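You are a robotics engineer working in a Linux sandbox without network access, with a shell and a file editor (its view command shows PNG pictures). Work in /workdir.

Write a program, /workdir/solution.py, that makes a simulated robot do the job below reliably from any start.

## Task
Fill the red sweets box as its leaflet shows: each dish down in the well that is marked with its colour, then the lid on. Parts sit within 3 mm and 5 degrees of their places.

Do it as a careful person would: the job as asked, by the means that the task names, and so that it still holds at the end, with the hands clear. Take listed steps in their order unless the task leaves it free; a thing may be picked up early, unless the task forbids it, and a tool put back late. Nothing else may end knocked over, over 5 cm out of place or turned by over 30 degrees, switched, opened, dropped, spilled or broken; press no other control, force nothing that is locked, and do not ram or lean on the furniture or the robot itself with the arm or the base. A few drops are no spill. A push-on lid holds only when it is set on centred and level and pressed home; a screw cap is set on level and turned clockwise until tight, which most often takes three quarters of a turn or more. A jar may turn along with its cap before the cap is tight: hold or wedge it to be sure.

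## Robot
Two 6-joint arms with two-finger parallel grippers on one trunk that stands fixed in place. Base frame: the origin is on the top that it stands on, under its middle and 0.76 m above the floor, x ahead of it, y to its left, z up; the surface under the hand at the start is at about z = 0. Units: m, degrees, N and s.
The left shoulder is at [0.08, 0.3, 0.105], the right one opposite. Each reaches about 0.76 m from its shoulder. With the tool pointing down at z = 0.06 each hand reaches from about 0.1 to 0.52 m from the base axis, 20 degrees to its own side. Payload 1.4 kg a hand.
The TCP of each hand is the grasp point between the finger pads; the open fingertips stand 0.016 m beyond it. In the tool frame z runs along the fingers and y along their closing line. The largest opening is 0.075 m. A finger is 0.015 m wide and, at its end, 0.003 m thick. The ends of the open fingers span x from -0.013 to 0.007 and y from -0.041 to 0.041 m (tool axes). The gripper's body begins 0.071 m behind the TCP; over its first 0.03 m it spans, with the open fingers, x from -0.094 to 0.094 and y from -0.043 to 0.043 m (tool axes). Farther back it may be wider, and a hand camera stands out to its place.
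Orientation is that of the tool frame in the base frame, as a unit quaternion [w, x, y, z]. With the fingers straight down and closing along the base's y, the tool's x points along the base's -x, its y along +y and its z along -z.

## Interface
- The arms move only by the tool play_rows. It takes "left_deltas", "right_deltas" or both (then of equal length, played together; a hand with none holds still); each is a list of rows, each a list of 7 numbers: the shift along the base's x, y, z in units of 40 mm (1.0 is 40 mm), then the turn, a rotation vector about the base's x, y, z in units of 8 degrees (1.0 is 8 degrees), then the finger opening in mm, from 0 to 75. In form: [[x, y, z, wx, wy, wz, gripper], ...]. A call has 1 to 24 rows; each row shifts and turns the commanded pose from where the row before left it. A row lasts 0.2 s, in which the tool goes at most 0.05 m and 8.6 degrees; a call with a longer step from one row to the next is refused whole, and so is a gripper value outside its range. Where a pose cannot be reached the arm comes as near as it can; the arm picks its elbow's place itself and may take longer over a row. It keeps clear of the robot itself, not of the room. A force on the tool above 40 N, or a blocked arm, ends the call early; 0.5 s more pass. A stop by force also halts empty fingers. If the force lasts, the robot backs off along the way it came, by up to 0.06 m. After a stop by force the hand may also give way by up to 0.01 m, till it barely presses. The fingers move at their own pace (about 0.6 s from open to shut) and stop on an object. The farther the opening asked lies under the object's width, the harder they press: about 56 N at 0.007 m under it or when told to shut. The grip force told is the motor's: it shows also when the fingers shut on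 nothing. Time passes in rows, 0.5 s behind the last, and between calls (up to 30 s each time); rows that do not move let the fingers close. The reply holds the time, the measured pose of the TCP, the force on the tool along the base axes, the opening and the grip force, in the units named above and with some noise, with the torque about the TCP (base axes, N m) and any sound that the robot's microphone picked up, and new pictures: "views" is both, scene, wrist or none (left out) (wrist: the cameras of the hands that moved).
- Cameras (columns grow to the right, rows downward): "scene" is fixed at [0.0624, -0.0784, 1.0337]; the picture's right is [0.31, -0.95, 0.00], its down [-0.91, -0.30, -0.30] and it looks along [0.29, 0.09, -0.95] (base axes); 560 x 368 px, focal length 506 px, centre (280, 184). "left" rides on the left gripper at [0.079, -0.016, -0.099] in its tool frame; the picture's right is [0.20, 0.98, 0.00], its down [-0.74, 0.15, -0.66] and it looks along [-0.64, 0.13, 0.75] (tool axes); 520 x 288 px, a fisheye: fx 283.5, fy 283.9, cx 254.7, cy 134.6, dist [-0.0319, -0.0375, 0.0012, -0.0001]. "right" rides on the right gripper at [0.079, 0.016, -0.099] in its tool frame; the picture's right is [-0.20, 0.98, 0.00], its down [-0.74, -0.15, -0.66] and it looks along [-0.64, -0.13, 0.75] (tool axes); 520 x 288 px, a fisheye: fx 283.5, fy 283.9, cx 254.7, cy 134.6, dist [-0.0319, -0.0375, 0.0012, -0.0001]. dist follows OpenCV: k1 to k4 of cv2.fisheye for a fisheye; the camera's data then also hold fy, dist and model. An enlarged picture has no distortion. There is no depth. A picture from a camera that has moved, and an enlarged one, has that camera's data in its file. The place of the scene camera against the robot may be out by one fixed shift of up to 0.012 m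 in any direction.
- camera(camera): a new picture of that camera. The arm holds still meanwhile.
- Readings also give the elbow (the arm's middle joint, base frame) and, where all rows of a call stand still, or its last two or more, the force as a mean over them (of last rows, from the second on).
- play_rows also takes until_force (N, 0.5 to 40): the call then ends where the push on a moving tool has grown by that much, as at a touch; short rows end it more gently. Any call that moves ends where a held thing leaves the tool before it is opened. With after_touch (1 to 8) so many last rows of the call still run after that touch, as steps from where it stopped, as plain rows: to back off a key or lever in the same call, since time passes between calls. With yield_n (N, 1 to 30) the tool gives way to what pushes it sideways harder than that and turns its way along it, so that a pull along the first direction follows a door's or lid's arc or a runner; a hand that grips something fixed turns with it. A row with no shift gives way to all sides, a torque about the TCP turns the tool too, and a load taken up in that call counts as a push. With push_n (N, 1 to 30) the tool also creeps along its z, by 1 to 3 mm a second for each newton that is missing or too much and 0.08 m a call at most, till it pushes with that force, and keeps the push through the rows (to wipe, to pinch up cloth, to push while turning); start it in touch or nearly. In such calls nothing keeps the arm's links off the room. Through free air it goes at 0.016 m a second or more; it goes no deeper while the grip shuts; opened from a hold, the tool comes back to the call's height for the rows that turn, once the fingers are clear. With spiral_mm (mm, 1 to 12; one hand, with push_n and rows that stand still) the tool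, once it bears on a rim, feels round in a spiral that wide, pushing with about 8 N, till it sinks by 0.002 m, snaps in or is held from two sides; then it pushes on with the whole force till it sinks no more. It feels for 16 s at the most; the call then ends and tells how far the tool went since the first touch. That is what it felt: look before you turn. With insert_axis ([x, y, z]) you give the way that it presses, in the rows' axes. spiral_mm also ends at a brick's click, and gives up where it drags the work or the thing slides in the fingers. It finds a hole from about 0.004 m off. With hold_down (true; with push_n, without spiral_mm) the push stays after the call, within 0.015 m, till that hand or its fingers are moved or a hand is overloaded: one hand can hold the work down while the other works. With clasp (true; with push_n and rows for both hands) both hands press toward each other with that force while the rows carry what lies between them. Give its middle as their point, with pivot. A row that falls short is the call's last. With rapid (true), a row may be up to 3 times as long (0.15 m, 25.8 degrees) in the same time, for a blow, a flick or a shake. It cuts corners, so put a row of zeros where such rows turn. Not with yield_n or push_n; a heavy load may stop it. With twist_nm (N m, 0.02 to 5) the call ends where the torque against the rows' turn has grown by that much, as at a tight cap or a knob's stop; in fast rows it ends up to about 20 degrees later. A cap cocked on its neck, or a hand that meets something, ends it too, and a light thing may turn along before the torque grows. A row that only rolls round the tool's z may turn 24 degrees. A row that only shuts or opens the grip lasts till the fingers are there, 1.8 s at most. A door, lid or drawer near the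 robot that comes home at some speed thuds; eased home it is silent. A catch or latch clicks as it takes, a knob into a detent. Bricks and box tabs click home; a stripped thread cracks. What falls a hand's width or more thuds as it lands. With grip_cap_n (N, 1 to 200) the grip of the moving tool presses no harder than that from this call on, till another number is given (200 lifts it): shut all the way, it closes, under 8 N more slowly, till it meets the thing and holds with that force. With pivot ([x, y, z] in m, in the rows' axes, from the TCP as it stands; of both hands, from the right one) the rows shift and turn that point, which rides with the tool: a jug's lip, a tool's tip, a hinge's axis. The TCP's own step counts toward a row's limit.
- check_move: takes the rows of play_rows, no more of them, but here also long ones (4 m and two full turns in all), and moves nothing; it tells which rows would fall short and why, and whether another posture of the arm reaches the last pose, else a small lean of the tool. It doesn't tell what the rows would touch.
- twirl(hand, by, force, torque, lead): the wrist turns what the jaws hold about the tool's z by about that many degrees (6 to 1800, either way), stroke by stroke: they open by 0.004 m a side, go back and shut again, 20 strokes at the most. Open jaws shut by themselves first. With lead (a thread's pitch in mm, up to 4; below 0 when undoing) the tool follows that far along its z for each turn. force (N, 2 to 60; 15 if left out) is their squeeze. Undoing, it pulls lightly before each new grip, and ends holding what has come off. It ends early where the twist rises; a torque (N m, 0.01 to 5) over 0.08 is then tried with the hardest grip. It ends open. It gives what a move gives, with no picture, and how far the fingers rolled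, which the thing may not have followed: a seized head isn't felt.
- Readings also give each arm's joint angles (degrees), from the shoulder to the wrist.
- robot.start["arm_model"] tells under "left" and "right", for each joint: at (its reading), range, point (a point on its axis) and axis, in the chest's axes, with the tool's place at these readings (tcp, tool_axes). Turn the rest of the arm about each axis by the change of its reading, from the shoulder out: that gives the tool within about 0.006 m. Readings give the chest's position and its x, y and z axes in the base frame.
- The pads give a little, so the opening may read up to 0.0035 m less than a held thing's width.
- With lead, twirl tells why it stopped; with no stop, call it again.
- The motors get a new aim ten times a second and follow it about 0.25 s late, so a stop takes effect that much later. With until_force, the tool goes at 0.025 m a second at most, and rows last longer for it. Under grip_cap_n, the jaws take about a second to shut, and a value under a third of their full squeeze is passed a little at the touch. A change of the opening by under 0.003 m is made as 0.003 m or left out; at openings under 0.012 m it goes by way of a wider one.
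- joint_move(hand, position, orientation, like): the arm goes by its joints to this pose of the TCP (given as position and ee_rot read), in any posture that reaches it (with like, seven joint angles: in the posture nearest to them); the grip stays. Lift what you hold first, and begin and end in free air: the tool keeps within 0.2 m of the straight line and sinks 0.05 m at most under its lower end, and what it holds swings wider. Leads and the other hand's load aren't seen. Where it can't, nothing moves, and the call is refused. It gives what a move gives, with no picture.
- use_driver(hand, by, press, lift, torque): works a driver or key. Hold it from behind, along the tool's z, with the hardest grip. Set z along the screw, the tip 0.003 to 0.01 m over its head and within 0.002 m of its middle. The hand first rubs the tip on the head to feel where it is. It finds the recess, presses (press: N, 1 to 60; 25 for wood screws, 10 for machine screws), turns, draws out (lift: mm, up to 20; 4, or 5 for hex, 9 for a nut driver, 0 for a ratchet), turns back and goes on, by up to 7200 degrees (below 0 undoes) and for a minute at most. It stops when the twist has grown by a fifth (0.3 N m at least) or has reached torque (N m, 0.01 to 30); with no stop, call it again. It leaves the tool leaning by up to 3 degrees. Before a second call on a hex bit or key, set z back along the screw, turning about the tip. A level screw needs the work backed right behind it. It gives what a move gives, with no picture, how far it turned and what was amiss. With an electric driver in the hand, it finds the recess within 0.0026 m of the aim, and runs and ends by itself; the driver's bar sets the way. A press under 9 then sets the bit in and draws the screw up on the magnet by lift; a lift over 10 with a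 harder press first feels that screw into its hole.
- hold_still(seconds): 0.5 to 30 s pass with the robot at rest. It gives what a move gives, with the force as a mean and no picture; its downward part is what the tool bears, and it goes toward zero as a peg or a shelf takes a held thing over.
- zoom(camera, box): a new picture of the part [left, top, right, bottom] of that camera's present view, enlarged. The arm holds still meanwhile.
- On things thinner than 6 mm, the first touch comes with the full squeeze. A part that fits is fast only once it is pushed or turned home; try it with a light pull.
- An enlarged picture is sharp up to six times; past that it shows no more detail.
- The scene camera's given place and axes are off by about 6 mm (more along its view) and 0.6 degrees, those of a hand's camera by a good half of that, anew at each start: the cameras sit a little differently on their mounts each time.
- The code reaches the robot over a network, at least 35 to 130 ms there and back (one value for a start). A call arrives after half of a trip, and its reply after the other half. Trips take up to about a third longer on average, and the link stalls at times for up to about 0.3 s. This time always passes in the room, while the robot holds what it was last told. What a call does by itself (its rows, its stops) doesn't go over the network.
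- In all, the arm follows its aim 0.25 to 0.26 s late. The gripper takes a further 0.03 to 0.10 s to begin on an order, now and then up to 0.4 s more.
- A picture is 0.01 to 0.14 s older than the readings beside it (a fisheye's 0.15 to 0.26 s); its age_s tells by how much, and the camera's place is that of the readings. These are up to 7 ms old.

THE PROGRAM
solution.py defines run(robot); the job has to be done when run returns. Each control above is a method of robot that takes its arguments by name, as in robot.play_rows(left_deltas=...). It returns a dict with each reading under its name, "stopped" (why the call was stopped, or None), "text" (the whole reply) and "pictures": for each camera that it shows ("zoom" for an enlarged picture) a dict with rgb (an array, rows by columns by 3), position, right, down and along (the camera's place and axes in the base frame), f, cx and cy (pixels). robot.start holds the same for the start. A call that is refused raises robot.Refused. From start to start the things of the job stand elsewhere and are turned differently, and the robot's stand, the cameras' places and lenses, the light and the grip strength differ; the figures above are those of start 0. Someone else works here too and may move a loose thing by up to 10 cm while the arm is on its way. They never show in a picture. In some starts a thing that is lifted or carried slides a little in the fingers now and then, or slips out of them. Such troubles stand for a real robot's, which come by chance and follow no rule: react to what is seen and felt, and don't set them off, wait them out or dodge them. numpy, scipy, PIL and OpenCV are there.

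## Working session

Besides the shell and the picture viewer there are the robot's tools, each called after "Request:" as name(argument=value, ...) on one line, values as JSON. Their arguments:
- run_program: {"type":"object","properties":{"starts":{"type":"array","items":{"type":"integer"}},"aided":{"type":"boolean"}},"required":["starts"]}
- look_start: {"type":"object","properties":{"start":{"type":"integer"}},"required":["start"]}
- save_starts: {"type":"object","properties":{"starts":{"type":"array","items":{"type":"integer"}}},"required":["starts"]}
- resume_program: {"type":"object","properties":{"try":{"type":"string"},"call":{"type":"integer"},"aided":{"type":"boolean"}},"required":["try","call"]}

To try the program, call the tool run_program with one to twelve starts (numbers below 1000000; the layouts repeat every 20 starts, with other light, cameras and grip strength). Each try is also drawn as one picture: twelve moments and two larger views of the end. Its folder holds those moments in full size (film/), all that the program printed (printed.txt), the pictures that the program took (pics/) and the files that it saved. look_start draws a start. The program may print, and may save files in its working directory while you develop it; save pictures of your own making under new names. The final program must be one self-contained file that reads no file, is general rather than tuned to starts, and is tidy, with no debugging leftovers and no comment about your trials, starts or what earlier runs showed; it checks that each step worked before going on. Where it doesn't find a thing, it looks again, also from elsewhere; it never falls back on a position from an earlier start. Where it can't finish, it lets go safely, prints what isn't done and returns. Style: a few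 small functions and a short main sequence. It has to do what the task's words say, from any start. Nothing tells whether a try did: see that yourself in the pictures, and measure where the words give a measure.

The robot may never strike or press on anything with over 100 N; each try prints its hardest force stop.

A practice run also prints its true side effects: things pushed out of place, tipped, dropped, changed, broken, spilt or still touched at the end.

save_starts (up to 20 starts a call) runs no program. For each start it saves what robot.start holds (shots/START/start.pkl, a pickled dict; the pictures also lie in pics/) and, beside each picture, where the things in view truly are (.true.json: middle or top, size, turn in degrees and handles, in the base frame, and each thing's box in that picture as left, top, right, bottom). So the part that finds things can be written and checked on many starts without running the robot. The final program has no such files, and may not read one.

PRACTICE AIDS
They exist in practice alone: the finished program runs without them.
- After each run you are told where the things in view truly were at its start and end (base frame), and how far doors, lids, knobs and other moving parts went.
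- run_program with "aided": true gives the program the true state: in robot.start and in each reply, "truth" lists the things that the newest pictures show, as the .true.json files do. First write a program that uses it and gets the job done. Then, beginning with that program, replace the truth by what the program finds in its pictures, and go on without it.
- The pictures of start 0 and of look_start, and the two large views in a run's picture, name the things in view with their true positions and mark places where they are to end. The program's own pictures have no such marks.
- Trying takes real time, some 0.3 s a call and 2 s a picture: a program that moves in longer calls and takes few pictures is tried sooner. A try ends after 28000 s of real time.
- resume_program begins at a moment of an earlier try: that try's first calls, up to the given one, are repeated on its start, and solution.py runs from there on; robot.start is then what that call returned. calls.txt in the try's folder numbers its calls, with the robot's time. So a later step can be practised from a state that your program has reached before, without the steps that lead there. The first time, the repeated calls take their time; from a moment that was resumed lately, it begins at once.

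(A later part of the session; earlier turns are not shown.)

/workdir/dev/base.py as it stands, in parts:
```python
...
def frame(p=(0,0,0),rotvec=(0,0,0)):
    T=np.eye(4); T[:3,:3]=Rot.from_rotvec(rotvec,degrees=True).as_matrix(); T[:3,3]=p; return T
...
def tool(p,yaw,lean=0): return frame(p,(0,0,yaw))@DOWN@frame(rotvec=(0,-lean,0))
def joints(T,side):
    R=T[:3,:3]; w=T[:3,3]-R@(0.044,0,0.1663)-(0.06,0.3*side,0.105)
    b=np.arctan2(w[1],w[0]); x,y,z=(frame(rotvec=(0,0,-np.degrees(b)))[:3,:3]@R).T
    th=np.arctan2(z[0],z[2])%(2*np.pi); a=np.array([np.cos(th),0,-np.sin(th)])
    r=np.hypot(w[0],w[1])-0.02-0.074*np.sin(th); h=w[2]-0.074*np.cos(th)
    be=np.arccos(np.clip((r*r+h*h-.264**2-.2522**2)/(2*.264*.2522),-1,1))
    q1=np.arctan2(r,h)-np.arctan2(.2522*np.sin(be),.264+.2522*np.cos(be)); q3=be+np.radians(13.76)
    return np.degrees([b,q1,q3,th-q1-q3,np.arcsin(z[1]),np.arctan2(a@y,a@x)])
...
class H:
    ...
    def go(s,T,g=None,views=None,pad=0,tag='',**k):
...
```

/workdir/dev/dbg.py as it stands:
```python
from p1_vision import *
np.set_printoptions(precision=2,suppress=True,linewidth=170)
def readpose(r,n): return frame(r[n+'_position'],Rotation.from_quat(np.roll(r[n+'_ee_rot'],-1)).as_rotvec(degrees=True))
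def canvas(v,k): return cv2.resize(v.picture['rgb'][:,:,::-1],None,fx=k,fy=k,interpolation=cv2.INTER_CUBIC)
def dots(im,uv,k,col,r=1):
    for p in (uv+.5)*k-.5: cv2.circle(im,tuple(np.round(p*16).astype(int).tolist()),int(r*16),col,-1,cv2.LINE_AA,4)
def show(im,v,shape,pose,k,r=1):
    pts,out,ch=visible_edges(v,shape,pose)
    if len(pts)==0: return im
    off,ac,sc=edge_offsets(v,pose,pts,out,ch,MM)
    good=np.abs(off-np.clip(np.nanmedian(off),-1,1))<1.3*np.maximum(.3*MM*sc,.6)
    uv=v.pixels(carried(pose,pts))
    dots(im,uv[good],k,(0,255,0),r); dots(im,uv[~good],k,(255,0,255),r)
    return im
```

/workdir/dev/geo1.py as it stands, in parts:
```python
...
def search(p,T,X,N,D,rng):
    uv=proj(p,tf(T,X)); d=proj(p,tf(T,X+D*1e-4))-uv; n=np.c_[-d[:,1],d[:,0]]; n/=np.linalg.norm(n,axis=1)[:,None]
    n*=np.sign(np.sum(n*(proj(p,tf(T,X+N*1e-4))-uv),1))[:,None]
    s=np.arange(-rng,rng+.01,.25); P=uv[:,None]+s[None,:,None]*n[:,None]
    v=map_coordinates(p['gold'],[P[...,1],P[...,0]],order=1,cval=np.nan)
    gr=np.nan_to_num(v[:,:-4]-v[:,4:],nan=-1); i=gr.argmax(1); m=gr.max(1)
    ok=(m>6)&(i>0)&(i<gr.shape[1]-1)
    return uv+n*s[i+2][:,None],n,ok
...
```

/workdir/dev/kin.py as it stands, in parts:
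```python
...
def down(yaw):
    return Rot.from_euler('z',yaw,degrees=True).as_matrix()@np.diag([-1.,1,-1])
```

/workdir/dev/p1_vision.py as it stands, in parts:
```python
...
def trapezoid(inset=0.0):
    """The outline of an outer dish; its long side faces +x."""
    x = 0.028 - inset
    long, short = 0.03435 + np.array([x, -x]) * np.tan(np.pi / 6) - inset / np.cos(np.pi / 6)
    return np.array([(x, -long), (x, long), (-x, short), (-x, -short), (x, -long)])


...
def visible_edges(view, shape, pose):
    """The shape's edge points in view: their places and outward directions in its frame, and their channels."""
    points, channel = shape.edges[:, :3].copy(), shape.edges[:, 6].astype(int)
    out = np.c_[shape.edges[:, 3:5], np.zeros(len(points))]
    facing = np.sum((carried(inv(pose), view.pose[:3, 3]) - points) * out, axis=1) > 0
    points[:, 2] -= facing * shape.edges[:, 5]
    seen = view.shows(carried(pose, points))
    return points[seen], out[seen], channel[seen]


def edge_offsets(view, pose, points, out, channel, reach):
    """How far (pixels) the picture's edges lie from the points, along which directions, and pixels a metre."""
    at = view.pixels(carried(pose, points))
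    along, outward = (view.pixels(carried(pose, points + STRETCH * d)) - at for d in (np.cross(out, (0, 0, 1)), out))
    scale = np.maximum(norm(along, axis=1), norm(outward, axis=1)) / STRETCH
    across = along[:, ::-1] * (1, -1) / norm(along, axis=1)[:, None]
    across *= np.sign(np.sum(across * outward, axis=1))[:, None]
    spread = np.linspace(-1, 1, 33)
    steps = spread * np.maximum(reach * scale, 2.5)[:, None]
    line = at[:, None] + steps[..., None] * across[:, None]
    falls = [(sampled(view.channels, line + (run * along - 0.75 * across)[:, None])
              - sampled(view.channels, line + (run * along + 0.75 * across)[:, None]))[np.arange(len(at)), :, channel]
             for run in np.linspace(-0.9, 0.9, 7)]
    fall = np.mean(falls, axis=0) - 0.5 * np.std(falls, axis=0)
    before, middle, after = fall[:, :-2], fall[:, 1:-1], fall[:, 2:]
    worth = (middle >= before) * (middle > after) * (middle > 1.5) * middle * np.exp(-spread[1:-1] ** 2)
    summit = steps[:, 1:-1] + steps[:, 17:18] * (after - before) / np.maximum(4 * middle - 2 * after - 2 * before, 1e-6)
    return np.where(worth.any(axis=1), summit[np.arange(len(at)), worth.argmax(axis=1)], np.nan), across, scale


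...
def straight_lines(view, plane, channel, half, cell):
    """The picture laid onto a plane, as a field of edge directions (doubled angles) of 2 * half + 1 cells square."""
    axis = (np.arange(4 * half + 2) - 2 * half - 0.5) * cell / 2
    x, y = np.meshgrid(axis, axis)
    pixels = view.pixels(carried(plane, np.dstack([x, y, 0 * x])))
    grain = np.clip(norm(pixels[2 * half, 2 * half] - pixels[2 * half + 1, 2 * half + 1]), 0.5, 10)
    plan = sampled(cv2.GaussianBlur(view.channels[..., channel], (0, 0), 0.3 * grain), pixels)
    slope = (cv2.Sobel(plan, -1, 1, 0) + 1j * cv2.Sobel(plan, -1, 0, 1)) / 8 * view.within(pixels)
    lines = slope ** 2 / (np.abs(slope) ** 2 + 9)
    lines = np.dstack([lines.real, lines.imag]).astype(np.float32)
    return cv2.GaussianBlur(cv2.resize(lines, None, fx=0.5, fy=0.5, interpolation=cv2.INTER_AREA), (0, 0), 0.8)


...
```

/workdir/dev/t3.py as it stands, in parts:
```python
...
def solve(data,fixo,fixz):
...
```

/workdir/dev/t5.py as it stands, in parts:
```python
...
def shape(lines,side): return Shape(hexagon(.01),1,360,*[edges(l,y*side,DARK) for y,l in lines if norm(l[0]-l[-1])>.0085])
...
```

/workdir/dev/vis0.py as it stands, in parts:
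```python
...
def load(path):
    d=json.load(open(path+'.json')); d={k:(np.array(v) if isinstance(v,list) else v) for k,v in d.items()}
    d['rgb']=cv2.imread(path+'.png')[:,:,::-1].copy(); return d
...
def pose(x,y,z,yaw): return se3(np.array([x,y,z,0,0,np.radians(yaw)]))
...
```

Request:
run_program(starts=[1], aided=true)

```text
start 1: the program ran to its end; ended at 7 s after 39 calls; force stops 0; side effects: none; picture: runs/006_start1/film.png
truly, at the start (base frame, m): sweets box base middle [0.355, 0.0, 0.011], turned -90.0 degrees; coconut dish middle [0.166, 0.056, 0.015], turned -75.0 degrees; melon seed dish middle [0.417, 0.199, 0.015], turned -68.0 degrees; winter melon dish middle [0.265, 0.325, 0.015], turned -90.0 degrees; kumquat dish middle [0.182, 0.201, 0.015], turned -45.0 degrees; tamarind dish middle [0.345, 0.34, 0.015], turned -91.0 degrees; ginger dish middle [0.466, 0.342, 0.015], turned -105.0 degrees; lotus seed dish middle [0.47, -0.165, 0.023], turned -80.0 degrees; sweets box lid middle [0.283, -0.276, 0.041], turned -101.0 degrees; sweets box leaflet middle [0.619, 0.02, 0.133], turned -90.0 degrees
truly, at the end (base frame, m): sweets box base middle [0.355, 0.0, 0.011], turned -90.0 degrees; coconut dish middle [0.166, 0.056, 0.015], turned -75.0 degrees; melon seed dish middle [0.417, 0.199, 0.015], turned -68.0 degrees; winter melon dish middle [0.265, 0.325, 0.015], turned -90.0 degrees; kumquat dish middle [0.182, 0.201, 0.015], turned -45.0 degrees; tamarind dish middle [0.345, 0.34, 0.015], turned -91.0 degrees; ginger dish middle [0.466, 0.342, 0.015], turned -105.0 degrees; lotus seed dish middle [0.47, -0.165, 0.023], turned -80.0 degrees; sweets box lid middle [0.283, -0.276, 0.041], turned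 -101.0 degrees; sweets box leaflet middle [0.619, 0.02, 0.133], turned -90.0 degrees
 1.4 cmd [0.28 0.3  0.11] err [1.8 0.3 0.9] [-0.2  0.2  0.3] F [0.8, 0.4, 0.0] None [-0.2, -1.1, 0.0, 109.0, 72.3, 89.8, 0.1] [  0.3  -1.  108.9  72.4  -0.2   0.1]
edge 5.1 cmd [0.4  0.3  0.16] err [-7.3  0.9 -3.5] [-0.2 -0.   0.2] F [-0.7, 0.6, -0.7] None [-0.2, 24.6, 0.0, 67.4, 88.1, 89.8, 0.0] [ 0.3 24.6 67.3 88.1 -0.2 -0. ]
time_s: 5.9
left_position: [0.4012, 0.3, 0.1542]
left_ee_rot: [0.004, 0.002, 1.0, -0.002]
left_force: [-2.5, 0.3, -1.6]
left_wrist_torque: [-0.01, -0.01, -0.01]
left_opening: 0.075
left_finger_force: 0.0
left_joint angles: [-0.1, 26.1, 0.0, 65.5, 87.8, 89.8, -0.3]
left_elbow: [0.1961, 0.3002, 0.342]
left hand out of reach, approached as far as the arm can: row 1 (row 1: joint 4 at its end (1 is at the shoulder); short by 0.032 m and 0.0 degrees)
right_position: [0.397, -0.2983, 0.1317]
right_ee_rot: [-0.002, 0.004, 1.0, 0.001]
right_force: [-0.1, 0.5, 0.1]
right_wrist_torque: [0.04, -0.02, -0.02]
right_opening: 0.075
right_finger_force: 0.1
right_joint angles: [0.2, 24.9, 0.0, 72.7, 82.6, 89.9, 0.6]
right_elbow: [0.1911, -0.2999, 0.3449]
left joints allow a turn about the tool's z of: [120.0, -120.0]
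chest position: [0.0, -0.0001, 0.105]
chest axes: [[1.0, 0.0, 0.0], [0.0, 1.0, 0.0], [0.0, 0.0, 1.0]]
time_s: 6.9
left_position: [0.3218, 0.2999, 0.1526]
left_ee_rot: [0.004, 0.002, 1.0, -0.002]
left_force: [1.0, -1.1, 0.4]
left_wrist_torque: [0.02, 0.01, -0.02]
left_opening: 0.075
left_finger_force: 0.0
left_joint angles: [0.0, 7.1, 0.0, 90.7, 81.7, 89.8, -0.2]
left_elbow: [0.113, 0.3, 0.3669]
right_position: [0.397, -0.2982, 0.1317]
right_ee_rot: [-0.002, 0.004, 1.0, 0.001]
right_force: [0.5, 0.6, 0.1]
right_wrist_torque: [0.03, 0.02, -0.02]
right_opening: 0.075
right_finger_force: 0.1
right_joint angles: [0.2, 24.9, 0.0, 72.7, 82.6, 89.9, 0.6]
right_elbow: [0.1911, -0.2999, 0.3449]
left joints allow a turn about the tool's z of: [120.0, -120.0]
chest position: [0.0, -0.0001, 0.105]
chest axes: [[1.0, 0.0, 0.0], [0.0, 1.0, 0.0], [0.0, 0.0, 1.0]]
```

```bash
cd /workdir && python3 - <<'E'
import pickle,re
o=pickle.load(open('runs/006_start1/chk.pkl','rb'))
print(o[0][3].keys())
print(o[0][3]['text'])
for z,y,l,r in o:
    t=r['text']
    m=re.findall(r'row (\d+)[^\n]*',t)
    first=[x for x in t.split('\n') if 'row' in x][:1]
    print(z,y,l,first[0][:260] if first else t[:100])
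E
```

```text
dict_keys(['stopped', 'text', 'left hand would fall short', 'truth', 'pictures'])
left hand would fall short: row 13, 14, 15, 16, 17, 18, 19, 20 (row 13: the arm would meet the robot's body; short by 0.006 m and 0.0 degrees; no clear posture reaches the last pose from here)
0.035 0 -20 left hand would fall short: row 13, 14, 15, 16, 17, 18, 19, 20 (row 13: the arm would meet the robot's body; short by 0.006 m and 0.0 degrees; no clear posture reaches the last pose from here)
0.035 0 0 left hand would fall short: row 9, 10, 11, 12, 13, 14, 15, 16, 17, 18, 19, 20 (row 9: the arm would meet the robot's body; short by 0.009 m and 0.0 degrees; no clear posture reaches the last pose from here)
0.035 0 20 left hand would fall short: row 5, 6, 7, 8, 9, 10, 11, 12, 13, 14, 15, 16, 17, 18, 19, 20 (row 5: the arm would meet the robot's body; short by 0.01 m and 0.0 degrees; no clear posture reaches the last pose from here)
0.035 30 -20 left hand would fall short: row 18, 19, 20 (row 18: the arm would meet the robot's body; short by 0.012 m and 0.0 degrees; no clear posture reaches the last pose from here)
0.035 30 0 left hand would fall short: row 16, 17, 18, 19, 20 (row 16: the arm would meet the robot's body; short by 0.006 m and 0.0 degrees; no clear posture reaches the last pose from here)
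0.035 30 20 left hand would fall short: row 13, 14, 15, 16, 17, 18, 19, 20 (row 13: the arm would meet the robot's body; short by 0.01 m and 0.0 degrees; no clear posture reaches the last pose from here)
0.035 60 -20 left hand would fall short: row 15, 16, 17, 18, 19, 20 (row 15: the arm would meet the robot's body; short by 0.008 m and 0.0 degrees; no clear posture reaches the last pose from here)
0.035 60 0 left hand would fall short: row 13, 14, 15, 16, 17, 18, 19, 20 (row 13: the arm would meet the robot's body; short by 0.008 m and 0.0 degrees; no clear posture reaches the last pose from here)
0.035 60 20 left hand would fall short: row 11, 12, 13, 14, 15, 16, 17, 18, 19, 20 (row 11: the arm would meet the robot's body; short by 0.006 m and 0.0 degrees; no clear posture reaches the last pose from here)
0.035 90 -20 left hand would fall short: row 12, 13, 14, 15, 16, 17, 18, 19, 20 (row 12: the arm would meet the robot's body; short by 0.008 m and 0.0 degrees; no clear posture reaches the last pose from here)
0.035 90 0 left hand would fall short: row 12, 13, 14, 15, 16, 17, 18, 19, 20 (row 12: the arm would meet the robot's body; short by 0.012 m and 0.0 degrees; no clear posture reaches the last pose from here)
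0.035 90 20 left hand would fall short: row 12, 13, 14, 15, 16, 17, 18, 19, 20 (row 12: the arm would meet the robot's body; short by 0.012 m and 0.0 degrees; no clear posture reaches the last pose from here)
0.035 -45 -20 left hand would fall short: row 13, 14, 15, 16, 17, 18, 19, 20 (row 13: the arm would meet the robot's body; short by 0.005 m and 0.0 degrees; no clear posture reaches the last pose from here)
0.035 -45 0 left hand would fall short: row 13, 14, 15, 16, 17, 18, 19, 20 (row 13: the arm would meet the robot's body; short by 0.007 m and 0.0 degrees; no clear posture reaches the last pose from here)
0.035 -45 20 left hand would fall short: row 12, 13, 14, 15, 16, 17, 18, 19, 20 (row 12: the arm would meet the robot's body; short by 0.005 m and 0.0 degrees; no clear posture reaches the last pose from here)
0.1 0 -20 left hand would fall short: row 17, 18, 19, 20 (row 17: the arm would meet the robot's body; short by 0.01 m and 0.0 degrees; no clear posture reaches the last pose from here)
0.1 0 0 left hand would fall short: row 14, 15, 16, 17, 18, 19, 20 (row 14: the arm would meet the robot's body; short by 0.005 m and 0.0 degrees; no clear posture reaches the last pose from here)
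0.1 0 20 left hand would fall short: row 9, 10, 11, 12, 13, 14, 15, 16, 17, 18, 19, 20 (row 9: the arm would meet the robot's body; short by 0.01 m and 0.0 degrees; no clear posture reaches the last pose from here)
0.1 30 -20 left hand would fall short: row 16, 17, 18, 19, 20 (row 16: the arm would meet the robot's body; short by 0.009 m and 0.0 degrees; no clear posture reaches the last pose from here)
0.1 30 0 left hand would fall short: row 16, 17, 18, 19, 20 (row 16: the arm would meet the robot's body; short by 0.006 m and 0.0 degrees; no clear posture reaches the last pose from here)
0.1 30 20 left hand would fall short: row 16, 17, 18, 19, 20 (row 16: the arm would meet the robot's body; short by 0.005 m and 0.0 degrees; no clear posture reaches the last pose from here)
0.1 60 -20 left hand would fall short: row 14, 15, 16, 17, 18, 19, 20 (row 14: the arm would meet the robot's body; short by 0.006 m and 0.0 degrees; no clear posture reaches the last pose from here)
0.1 60 0 left hand would fall short: row 14, 15, 16, 17, 18, 19, 20 (row 14: the arm would meet the robot's body; short by 0.008 m and 0.0 degrees; no clear posture reaches the last pose from here)
0.1 60 20 left hand would fall short: row 14, 15, 16, 17, 18, 19, 20 (row 14: the arm would meet the robot's body; short by 0.012 m and 0.0 degrees; no clear posture reaches the last pose from here)
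0.1 90 -20 left hand would fall short: row 14, 15, 16, 17, 18, 19, 20 (row 14: the arm would meet the robot's body; short by 0.011 m and 0.0 degrees; no clear posture reaches the last pose from here)
0.1 90 0 left hand would fall short: row 13, 14, 15, 16, 17, 18, 19, 20 (row 13: the arm would meet the robot's body; short by 0.004 m and 0.0 degrees; no clear posture reaches the last pose from here)
0.1 90 20 left hand would fall short: row 13, 14, 15, 16, 17, 18, 19, 20 (row 13: the arm would meet the robot's body; short by 0.005 m and 0.0 degrees; no clear posture reaches the last pose from here)
0.1 -45 -20 left hand would fall short: row 15, 16, 17, 18, 19, 20 (row 15: the arm would meet the robot's body; short by 0.01 m and 0.0 degrees; no clear posture reaches the last pose from here)
0.1 -45 0 left hand would fall short: row 15, 16, 17, 18, 19, 20 (row 15: the arm would meet the robot's body; short by 0.01 m and 0.0 degrees; no clear posture reaches the last pose from here)
0.1 -45 20 left hand would fall short: row 15, 16, 17, 18, 19, 20 (row 15: the arm would meet the robot's body; short by 0.013 m and 0.0 degrees; no clear posture reaches the last pose from here)
pole 0 0 left hand would fall short: row 21, 22 (row 21: the arm would meet the robot's body; short by 0.011 m and 0.0 degrees; no clear posture reaches the last pose from here; it does with the tool turned by [-11.0, 11.0, 0.0] degrees about the base axes)
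pole -30 0 left hand would fall short: row 22 (row 22: the arm would meet the robot's body; short by 0.006 m and 0.0 degrees; no clear posture reaches the last pose from here; it does with the tool turned by [-13.0, 8.0, 0.0] degrees about the base axes)
pole -60 0 left hand would fall short: row 21, 22 (row 21: the arm would meet the robot's body; short by 0.003 m and 0.0 degrees; no clear posture reaches the last pose from here)
pole -90 0 left hand would fall short: row 21, 22 (row 21: the arm would meet the robot's body; short by 0.009 m and 0.0 degrees; no clear posture reaches the last pose from here)
pole -120 0 left hand would fall short: row 20, 21, 22 (row 20: the arm would meet the robot's body; short by 0.011 m and 0.0 degrees; no clear posture reaches the last pose from here)
```

```bash
cd /workdir && cat dev/base.py > solution.py && cat >> solution.py <<'E'
import re
def run(robot):
    h=H(robot,'left')
    h.go(tool([0.28,0.3,0.11],0))
    out=[]
    def rows_to(A,B,n,g):
        qa,qb=joints(A,1),joints(B,1); spin=(qb[0]+qb[5])-(qa[0]+qa[5])
        rest=Rot.from_matrix(frame(rotvec=(0,0,-spin))[:3,:3]@B[:3,:3]@A[:3,:3].T).as_rotvec(degrees=True)
        Rs=[Rot.from_rotvec((0,0,spin*i/n),degrees=True)*Rot.from_rotvec(rest*i/n,degrees=True) for i in range(n+1)]
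        d=B[:3,3]-A[:3,3]
        return [[float(x) for x in [*(d/n/0.04),*((b*a.inv()).as_rotvec(degrees=True)/8),g]] for a,b in zip(Rs,Rs[1:])]
    for z,tilt,g in ((0.033,0,75),(0.033,0,60),(0.07,0,75),(0.033,10,75),(0.033,20,75)):
      for yaw in range(-105,106,15):
        for lean in (-40,-25,-10,0,15,30):
            t=frame(rotvec=(tilt*np.sign(yaw+.1),0,0))
            A=tool([0.30,0.3,z],yaw,lean)@t; B=tool([0.10,0.3,z],yaw,lean)@t
            rows=rows_to(h.cmd,A,3,g)+rows_to(A,B,20,g)
            try: r=robot.check_move(left_deltas=rows)['text']
            except Exception as e: r=repr(e)
            out.append((z,tilt,g,yaw,lean,A[:3,2],r))
    pickle.dump(out,open('chk.pkl','wb'))
E
```

```text
(no output)
```

Request:
run_program(starts=[4], aided=true)

```text
start 4: the program ran to its end; ended at 28 s after 451 calls; force stops 0; side effects: none; picture: runs/007_start4/film.png
truly, at the start (base frame, m): sweets box base middle [0.355, 0.0, 0.011], turned -90.0 degrees; coconut dish middle [0.169, 0.092, 0.015], turned -32.0 degrees; melon seed dish middle [0.455, 0.198, 0.015], turned -95.0 degrees; winter melon dish middle [0.17, 0.305, 0.015], turned -93.0 degrees; kumquat dish middle [0.289, 0.201, 0.015], turned -107.0 degrees; tamarind dish middle [0.33, 0.353, 0.015], turned -91.0 degrees; ginger dish middle [0.445, 0.365, 0.015], turned -85.0 degrees; lotus seed dish middle [0.47, -0.165, 0.023], turned -80.0 degrees; sweets box lid middle [0.319, -0.277, 0.041], turned -88.0 degrees; sweets box leaflet middle [0.615, 0.065, 0.133], turned -90.0 degrees
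truly, at the end (base frame, m): sweets box base middle [0.355, 0.0, 0.011], turned -90.0 degrees; coconut dish middle [0.169, 0.092, 0.015], turned -32.0 degrees; melon seed dish middle [0.455, 0.198, 0.015], turned -95.0 degrees; winter melon dish middle [0.17, 0.305, 0.015], turned -93.0 degrees; kumquat dish middle [0.289, 0.201, 0.015], turned -107.0 degrees; tamarind dish middle [0.33, 0.353, 0.015], turned -91.0 degrees; ginger dish middle [0.445, 0.365, 0.015], turned -85.0 degrees; lotus seed dish middle [0.47, -0.165, 0.023], turned -80.0 degrees; sweets box lid middle [0.319, -0.277, 0.041], turned -88.0 degrees; sweets box leaflet middle [0.615, 0.065, 0.133], turned -90.0 degrees
 1.4 cmd [0.28 0.3  0.11] err [-0.8  3.8 -2.4] [-0.1  0.2  0.2] F [2.0, -0.5, 0.7] None [-1.0, -1.5, 0.0, 110.1, 71.6, 89.9, -0.7] [  0.9  -1.5 110.1  71.7  -0.1  -0.7]
```

```bash
cd /workdir && python3 - <<'E'
import pickle,re,glob
o=pickle.load(open(sorted(glob.glob('runs/*_start4/chk.pkl'))[-1],'rb'))
tab={}
for z,tilt,g,yaw,lean,ax,t in o:
    m=re.search(r'\(row (\d+): (.*?); short by ([\d.]+)',t)
    s='  -  '
    if m: 
        r=int(m[1]); s=f"{(0.24-0.01*(r-3)+min(float(m[3]),.01))*1000:4.0f}{'b' if 'body' in m[2] else m[2].split()[1][0]}"
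    tab.setdefault((z,tilt,g),{}).setdefault(lean,[]).append(s)
print('yaw  ',*[f'{y:5d}' for y in range(-105,106,15)])
for k,v in tab.items():
    print(k)
    for l,row in v.items(): print(f'{l:5d}',*row)
print([ (yaw,ax.round(2)) for z,tilt,g,yaw,lean,ax,t in o if tilt==20 and lean==0 and abs(yaw)==90])
E
```

```text
yaw    -105   -90   -75   -60   -45   -30   -15     0    15    30    45    60    75    90   105
(0.033, 0, 75)
  -40  130b  115b   96b   96b   94b   90b  2444  2464  2454   65b   78b   84b   93b  115b  129b
  -25  130b  124b  110b  100b  110b  110b  110b  106b   90b   69b   75b   90b  110b  125b  134b
  -10  136b  128b  125b  110b  120b  140b  145b  140b  110b   78b   88b  108b  124b  130b  138b
    0  138b  130b  130b  120b  118b  154b  160b  160b  128b   87b  100b  120b  130b  130b  138b
   15  138b  130b  135b  134b  130b  170b  190b  194b  160b  115b  120b  130b  137b  130b  136b
   30  2206  130b  136b  140b  130b  179b  209b  209b  184b  120b  130b  140b  136b  130b  2306
(0.033, 0, 60)
  -40  130b  115b   96b   96b   94b   90b  2444  2464  2454   65b   78b   84b   93b  115b  129b
  -25  130b  124b  110b  100b  110b  110b  110b  106b   90b   69b   75b   90b  110b  125b  134b
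  -10  136b  128b  125b  110b  120b  140b  145b  140b  110b   78b   88b  108b  124b  130b  138b
    0  138b  130b  130b  120b  118b  154b  160b  160b  128b   87b  100b  120b  130b  130b  138b
   15  138b  130b  135b  134b  130b  170b  190b  194b  160b  115b  120b  130b  137b  130b  136b
   30  2206  130b  136b  140b  130b  179b  209b  209b  184b  120b  130b  140b  136b  130b  2306
(0.07, 0, 75)
  -40  130b  120b  106b   95b  2444  2504  2504  2504  2504  2504  2444   96b  108b  119b  130b
  -25  130b  120b  110b  100b   90b   97b   99b   90b   70b   76b   90b  100b  114b  120b  130b
  -10  130b  120b  120b  110b   98b  110b  115b  110b   78b   80b   97b  110b  120b  120b  129b
    0  128b  120b  124b  117b  104b  129b  140b  137b   90b   86b  100b  116b  125b  125b  127b
   15  126b  125b  130b  128b  114b  156b  175b  175b  124b   97b  110b  127b  130b  125b  124b
   30  2206  124b  135b  137b  129b  178b  209b  210b  170b  110b  124b  134b  130b  124b  2306
(0.033, 10, 75)
  -40  140b  120b  110b  114b  107b   98b   90b  2454   84b   75b   78b   85b  100b  125b  136b
  -25  140b  129b  120b  120b  129b  120b  116b  110b  104b   90b   76b   95b  120b  135b  140b
  -10  144b  135b  130b  116b  145b  150b  150b  144b  129b  104b   90b  116b  134b  139b  147b
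    0  149b  138b  137b  127b  148b  169b  169b  164b  150b  114b  105b  128b  140b  144b  149b
   15  149b  144b  140b  135b  160b  190b  198b  195b  180b  140b  120b  138b  145b  145b  148b
   30  2076  140b  140b  138b  1606  199b  209b  209b  200b  156b  1606  140b  145b  140b  2006
(0.033, 20, 75)
  -40  139b  128b  130b  130b  120b  107b   90b  2484   90b   90b   87b   99b  110b  129b  139b
  -25  150b  129b  120b  140b  146b  134b  119b  110b  110b  107b   95b   99b  126b  137b  145b
  -10  149b  130b  130b  140b  160b  160b  150b  144b  145b  125b  106b  118b  137b  140b  147b
    0  150b  140b  134b  137b  170b  179b  170b  160b  165b  138b  110b  128b  140b  146b  150b
   15  200b  147b  140b  134b  180b  200b  200b  189b  195b  170b  120b  137b  146b  150b  190b
   30  200b  207b  208b  1506  175b  209b  208b  208b  209b  180b  135b  208b  207b  203b  196b
[(-90, array([ 0.34, -0.  , -0.94])), (90, array([ 0.34,  0.  , -0.94]))]
```

View /workdir/shots/8/pics/000_scene.png

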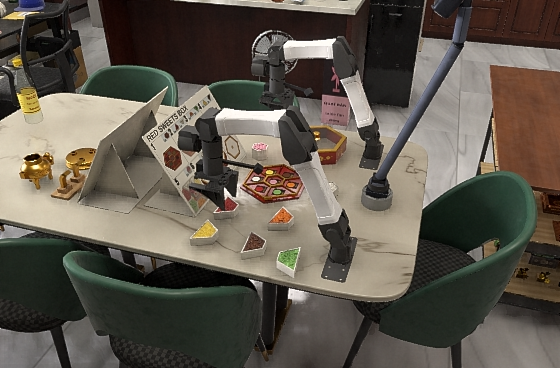

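```bash
cd /workdir/dev
python3 - <<'E'
from dbg import *
import pickle
ims=[]
for s in (0,8,14):
    L=pickle.load(open(f'../runs/005_start{s}/log.pkl','rb'))
    for tag,n,T,r in L:
        if 'lid' in tag:
            for k,p in r['pictures'].items():
                im=p['rgb'][:,:,::-1]; print(s,tag,k,im.shape, list(r.keys()) if 'zoom' in tag else '')
                ims.append(cv2.copyMakeBorder(im,0,520-im.shape[0],0,0,0))
cv2.imwrite('../tmp/a.png',np.vstack([np.hstack(ims[0:2]),np.hstack(ims[2:4])]))
E
cat ../runs/005_start0/printed.txt | tail -3 | cut -c1-200
```

```text
0 sweets box lid right (288, 520, 3) 
0 sweets box lid zoom zoom (520, 520, 3) ['stopped', 'text', '1.65 times; it has an f, cx and cy of its own', 'truth', 'pictures']
8 sweets box lid right (288, 520, 3) 
8 sweets box lid zoom zoom (520, 520, 3) ['stopped', 'text', '1.65 times; it has an f, cx and cy of its own', 'truth', 'pictures']
14 sweets box lid right (288, 520, 3) 
14 sweets box lid zoom zoom (520, 520, 3) ['stopped', 'text', '1.65 times; it has an f, cx and cy of its own', 'truth', 'pictures']
 103.1 cmd [ 0.3  -0.3   0.15] err [ 0.4 -1.8 -0.8] [-0.2  0.2 -0.1] F [0.9, 0.0, 0.8] None [-3.5, 2.4, 0.0, 96.6, 81.1, 90.2, 17.6] [ -3.5   2.4  96.6  81.1  -0.2 -17.6]
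 104.3 cmd [ 0.3  -0.3   0.15] err [-0.9 -1.6  0.1] [-0.1  0.  -0.1] F [0.0, 0.2, 0.7] None [-0.3, 2.5, 0.0, 96.4, 81.1, 90.1, -0.2] [-0.3  2.6 96.3 81.2 -0.1  0.2]
 106.7 cmd [ 0.12 -0.45  0.14] err [-2.6 -1.8 -0.5] [0.2 0.1 0.1] F [-0.2, 1.7, -1.0] None [-69.4, -14.1, 0.0, 113.6, 80.7, 90.0, 0.5] [-69.4 -14.1 113.6  80.7  -0.   -0.5]
```

View /workdir/tmp/a.png

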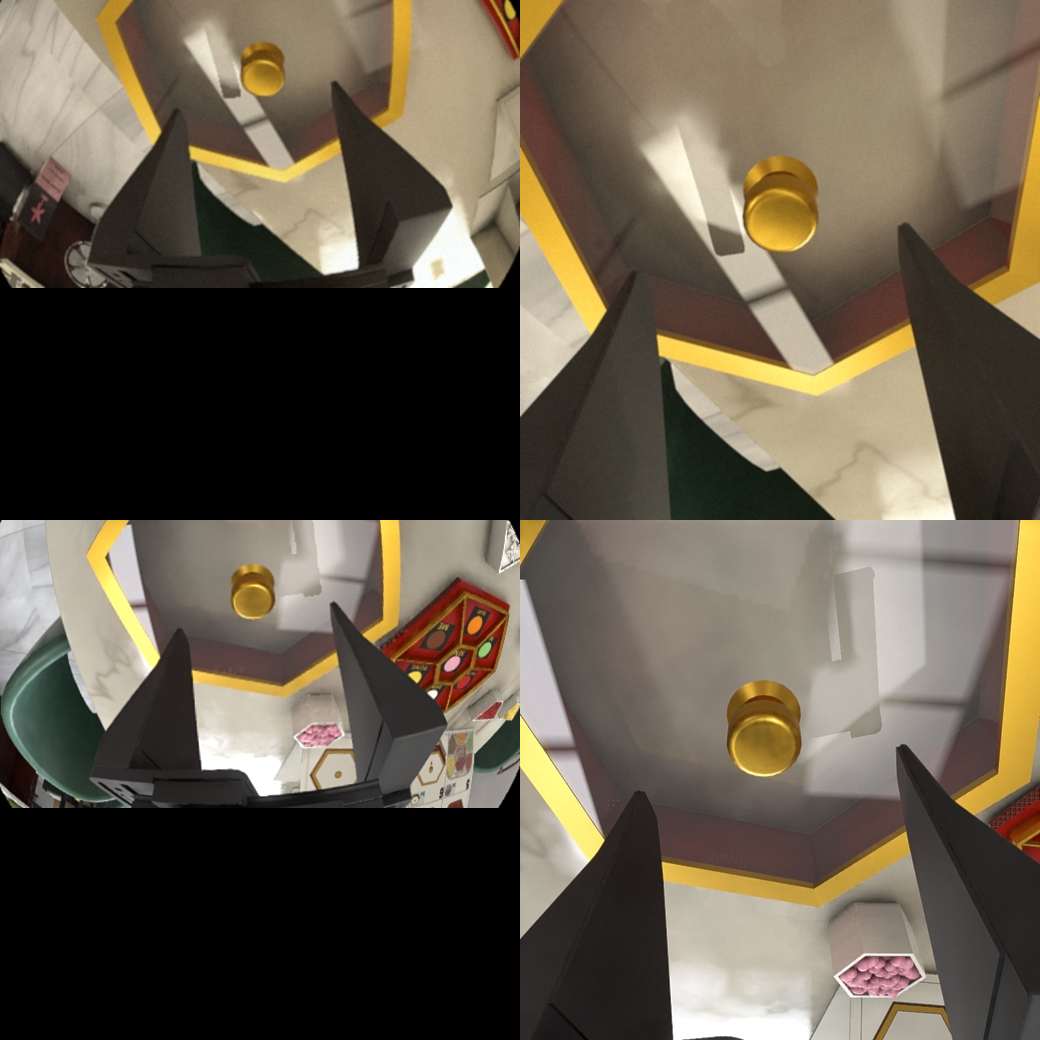

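```bash
cd /workdir/dev && cat > sol.py <<'E'
"""Fills the sweets box: each dish into the well of its colour, then the lid.

The scene camera finds the parts. A hand's camera guides each grip and, seeing the held part and the box in one
picture, steers the part into its place. Poses are 4 x 4 matrices, lengths are in metres and angles in degrees.
"""
from collections import namedtuple

import cv2
import numpy as np
from numpy.linalg import inv, norm
from scipy.optimize import linear_sum_assignment
from scipy.spatial import ConvexHull
from scipy.spatial.transform import Rotation

MM = 0.001


# ---------------------------------------------------------------- geometry

def frame(shift=(0, 0, 0), turn=(0, 0, 0)):
    """A pose from a shift and a rotation vector."""
    pose = np.eye(4)
    pose[:3, :3] = Rotation.from_rotvec(turn, degrees=True).as_matrix()
    pose[:3, 3] = shift
    return pose


def spot(x=0.0, y=0.0, z=0.0, yaw=0.0):
    return frame((x, y, z), (0, 0, yaw))


def carried(pose, points):
    return points @ pose[:3, :3].T + pose[:3, 3]


def turn_of(pose):
    return Rotation.from_matrix(pose[:3, :3]).as_rotvec(degrees=True)


def tilt_of(pose):
    return np.degrees(np.arccos(np.clip(pose[2, 2], -1, 1)))


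def levelled(pose, z=0.0):
    return spot(*pose[:2, 3], z, np.degrees(np.arctan2(pose[1, 0] - pose[0, 1], pose[0, 0] + pose[1, 1])))


def apart(a, b):
    """How far two poses lie apart, with a degree counted as a millimetre."""
    return np.hypot(norm(a[:3, 3] - b[:3, 3]), MM * norm(turn_of(inv(a) @ b)))


def solid(points):
    """The planes that bound the points' convex hull."""
    return np.unique(ConvexHull(points).equations.round(6), axis=0)


def prism(outline, bottom, top):
    return solid([(x, y, z) for x, y in outline for z in (bottom, top)])


# ---------------------------------------------------------------- the parts

WHITE, GOLD, DARK = range(3)            # the channels in which edges are sought
STRETCH = 0.004                         # an edge is felt this far to both sides of each of its points
RIM, CAP = 0.0029, 0.003                # the width of a dish's rim, the height of the gold on the box's walls
FLOOR, WALL, WELL = 0.012, 0.022, 0.065  # the heights of the box's floor and walls, the outer wells' radius

# edges: what it is known by; screens: solids that hide what lies behind; grip: the height and width to hold it at.
Shape = namedtuple("Shape", "outline height symmetry edges screens grip", defaults=((), None))


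def hexagon(apothem):
    angles = np.radians(np.arange(30, 391, 60))
    return np.c_[np.cos(angles), np.sin(angles)] * apothem / np.cos(np.pi / 6)


def trapezoid(inset=0.0):
    """The outline of an outer dish; its long side faces +x."""
    x = 0.028 - inset
    long, short = 0.03435 + np.array([x, -x]) * np.tan(np.pi / 6) - inset / np.cos(np.pi / 6)
    return np.array([(x, -long), (x, long), (-x, short), (-x, -short), (x, -long)])


def edges(paths, top, channel, drop=0.0):
    """Points on level paths that have a face on their left which is bright in the channel.

    Each row: x, y, z, the way out of the face (x, y), how far its bright side reaches down, the channel.
    """
    rows = []
    for a, b in (side for path in paths for side in zip(path, path[1:])):
        length = norm(b - a)
        for run in np.linspace(STRETCH, length - STRETCH, int(length / STRETCH) - 1):
            rows.append([*(a + (b - a) * run / length), top, (b - a)[1] / length, (a - b)[0] / length, drop, channel])
    return np.array(rows)


def dish(outline, inner, height, symmetry):
    return Shape(outline, height, symmetry, edges([outline, inner[::-1]], height, WHITE),
                 [prism(outline, 0, height - 1.5 * MM)], (height - 0.006, 0.056))


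def hexagon_ring(inner, outer, bottom, top):
    return [prism([*hexagon(inner)[i:i + 2], *hexagon(outer)[i:i + 2]], bottom, top) for i in range(6)]


DIVIDERS = [side @ spot(yaw=yaw)[:2, :2].T for yaw in range(30, 390, 60)
            for side in np.array([[(0.041, -0.00075), (0.109, -0.00075)], [(0.109, 0.00075), (0.041, 0.00075)]])]
BOX = Shape(hexagon(0.106), WALL, 60,
            edges([hexagon(0.097), hexagon(0.095)[::-1], hexagon(0.035), hexagon(0.030)[::-1], *DIVIDERS], WALL, GOLD, CAP))
OUTER_DISH = dish(trapezoid(), trapezoid(RIM), 0.030, 360)
MIDDLE_DISH = dish(hexagon(0.028), hexagon(0.028 - RIM), 0.046, 60)
LID = Shape(hexagon(0.103), 0.055, 60, edges([hexagon(0.103), hexagon(0.0893)[::-1]], 0.055, GOLD),
            [*hexagon_ring(0.0893, 0.103, 0.052, 0.0535), *hexagon_ring(0.099, 0.103, 0, 0.052),
             prism(hexagon(0.012), 0.055, 0.081)], (0.072, 0.022))

# In the leaflet's order: the colours of the sweets and of their well's mark (see View.colour).
COLOURS = {"red": ((0.89, -0.02, -0.15), (1.04, -0.01, 0.00)),
           "white": ((-0.01, -0.02, 0.06), (-0.01, -0.02, 0.13)),
           "orange": ((0.57, 0.69, 0.05), (0.51, 0.82, 0.12)),
           "green": ((-0.33, 0.48, -0.29), (-0.29, 0.47, -0.11)),
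           "yellow": ((0.11, 0.83, 0.08), (0.08, 0.84, 0.11)),
           "brown": ((0.32, 0.13, -0.37), (0.37, 0.18, -0.24)),
           "pink": ((0.36, -0.18, 0.02), (0.29, -0.15, 0.10))}
SWEETS, MARKS = np.array(list(COLOURS.values())).swapaxes(0, 1)
WELLS = [spot(yaw=yaw) @ spot(WELL, 0, FLOOR) for yaw in range(0, 360, 60)] + [spot(z=FLOOR)]


class Part:
    """pose: where it was last seen; seat: its place in the box's frame; rest: where it sits in that frame."""

    def __init__(self, name, shape, seat=None):
        self.name, self.shape, self.seat = name, shape, seat
        self.pose = self.rest = None


# ---------------------------------------------------------------- seeing

class View:
    """A picture, the pose of the camera that took it, and the solids (planes, pose) known to be in the way."""

    def __init__(self, picture):
        self.picture, self.screens = picture, []
        self.pose = frame(picture["position"], turn_of(np.array([picture[a] for a in ("right", "down", "along")]).T))
        self.rgb = picture["rgb"].astype(np.float32)
        r, g, b = cv2.split(cv2.GaussianBlur(self.rgb, (0, 0), 0.6))
        self.channels = cv2.merge([np.minimum(g, b), g - b, -r])

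    def pixels(self, points):
        x, y, z = np.moveaxis((points - self.pose[:3, 3]) @ self.pose[:3, :3], -1, 0)
        p = self.picture
        if p.get("model") == "fisheye":
            radius = np.hypot(x, y) + 1e-12
            angle = np.minimum(np.arctan2(radius, z), 1.3)
            scale = angle * np.polyval([*p["dist"][::-1], 1], angle ** 2) / radius
        else:
            scale = 1 / np.maximum(z, 1e-3)
        return np.stack([p["f"] * x * scale + p["cx"], p.get("fy", p["f"]) * y * scale + p["cy"]], -1) - 0.5

    def within(self, pixels, border=3):
        return np.all((pixels > border) & (pixels < np.array(self.rgb.shape[1::-1]) - 1 - border), axis=-1)

    def shows(self, points, screens=()):
        """Which of the points lie in the picture and behind no known solid."""
        seen = self.within(self.pixels(points))
        for planes, pose in [*self.screens, *screens]:
            planes = planes @ inv(pose)
            near, far = (p @ planes[:, :3].T + planes[:, 3] - MM for p in (points, self.pose[:3, 3]))
            cross = near / (near - far + 1e-12)
            seen &= np.where(near > far, cross, 0).max(axis=1) >= np.where(near < far, cross, 1).min(axis=1).clip(0, 1)
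        return seen

    def colour(self, pose, radius):
        """Of the patch at the pose, against the room's grey: log red/green, log green/blue and half of log red."""
        points = carried(pose, radius * np.mgrid[-1:1:9j, -1:1:9j, 0:1].reshape(3, -1).T)
        points = points[self.shows(points)]
        if len(points) < 20:
            return np.full(3, 9.0)
        room = self.rgb[::4, ::4].reshape(-1, 3)
        room = room[(room.max(axis=1) > 80) & (room.max(axis=1) < 235)]
        hue = np.ptp(room, axis=1) / room.max(axis=1)
        grey = np.median(room[hue <= max(0.25, hue.min())], axis=0)
        r, g, b = np.log((np.median(sampled(self.rgb, self.pixels(points)[None])[0], axis=0) + 10) / (grey + 10))
        return np.array([r - g, g - b, r / 2])


def sampled(image, pixels):
    return cv2.remap(image, pixels.astype(np.float32), None, cv2.INTER_LINEAR, borderMode=cv2.BORDER_REPLICATE)


def visible_edges(view, shape, pose):
    """The shape's edge points in view: their places and outward directions in its frame, and their channels."""
    points, channel = shape.edges[:, :3].copy(), shape.edges[:, 6].astype(int)
    out = np.c_[shape.edges[:, 3:5], np.zeros(len(points))]
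    facing = np.sum((carried(inv(pose), view.pose[:3, 3]) - points) * out, axis=1) > 0
    points[:, 2] -= facing * shape.edges[:, 5]
    seen = view.shows(carried(pose, points), [(planes, pose) for planes in shape.screens])
    return points[seen], out[seen], channel[seen]


def edge_offsets(view, pose, points, out, channel, reach):
    """How far (pixels) the picture's edges lie from the points, along which directions, and pixels a metre."""
    at = view.pixels(carried(pose, points))
    along, outward = (view.pixels(carried(pose, points + STRETCH * d)) - at for d in (np.cross(out, (0, 0, 1)), out))
    scale = np.maximum(norm(along, axis=1), norm(outward, axis=1)) / STRETCH
    across = along[:, ::-1] * (1, -1) / norm(along, axis=1)[:, None]
    across *= np.sign(np.sum(across * outward, axis=1))[:, None]
    spread = np.linspace(-1, 1, 33)
    steps = spread * np.maximum(reach * scale, 2.5)[:, None]
    line = at[:, None] + steps[..., None] * across[:, None]
    falls = [(sampled(view.channels, line + (run * along - 0.75 * across)[:, None])
              - sampled(view.channels, line + (run * along + 0.75 * across)[:, None]))[np.arange(len(at)), :, channel]
             for run in np.linspace(-0.9, 0.9, 7)]
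    fall = np.mean(falls, axis=0) - 0.5 * np.std(falls, axis=0)
    before, middle, after = fall[:, :-2], fall[:, 1:-1], fall[:, 2:]
    worth = (middle >= before) * (middle > after) * (middle > 1.5) * middle * np.exp(-spread[1:-1] ** 2)
    summit = steps[:, 1:-1] + steps[:, 17:18] * (after - before) / np.maximum(4 * middle - 2 * after - 2 * before, 1e-6)
    return np.where(worth.any(axis=1), summit[np.arange(len(at)), worth.argmax(axis=1)], np.nan), across, scale


def fit(view, shape, pose, doubt, reaches=(5, 4, 3, 2, 1.5, 1)):
    """Draws the shape's edges onto those in the picture. Gives the share of edge points that agree, and the pose.

    doubt: how far the first pose may be out along and about its axes; reaches: how far (mm) each round searches.
    """
    first, share = pose, 0.0
    stiffness = np.r_[doubt, 0.4] ** -2.0       # the seventh unknown is how much blur widens bright lines (pixels)
    units = np.r_[[0.1 * MM] * 3, [0.1] * 3]
    nudges = [frame(n[:3], n[3:]) for n in np.diag(units)]
    for reach in reaches:
        points, out, channel = visible_edges(view, shape, pose)
        if len(points) < 16:
            return 0.0, pose
        offset, across, scale = edge_offsets(view, pose, points, out, channel, reach * MM)
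        at = view.pixels(carried(pose, points))
        moves = [np.sum((view.pixels(carried(pose @ n, points)) - at) * across, axis=1) for n in nudges]
        slope = np.c_[np.transpose(moves) / units, np.ones(len(at))]
        found, offset = np.isfinite(offset), np.nan_to_num(offset)
        drift = np.r_[(inv(first) @ pose)[:3, 3], turn_of(inv(first) @ pose), 0]
        width, step = np.maximum(0.3 * reach * MM * scale, 0.6), np.zeros(7)
        for _ in range(5):
            weight = 0.3 * found / (width * (1 + ((offset - slope @ step) / width) ** 2)) ** 2
            step = np.linalg.solve(slope.T * weight @ slope + np.diag(stiffness),
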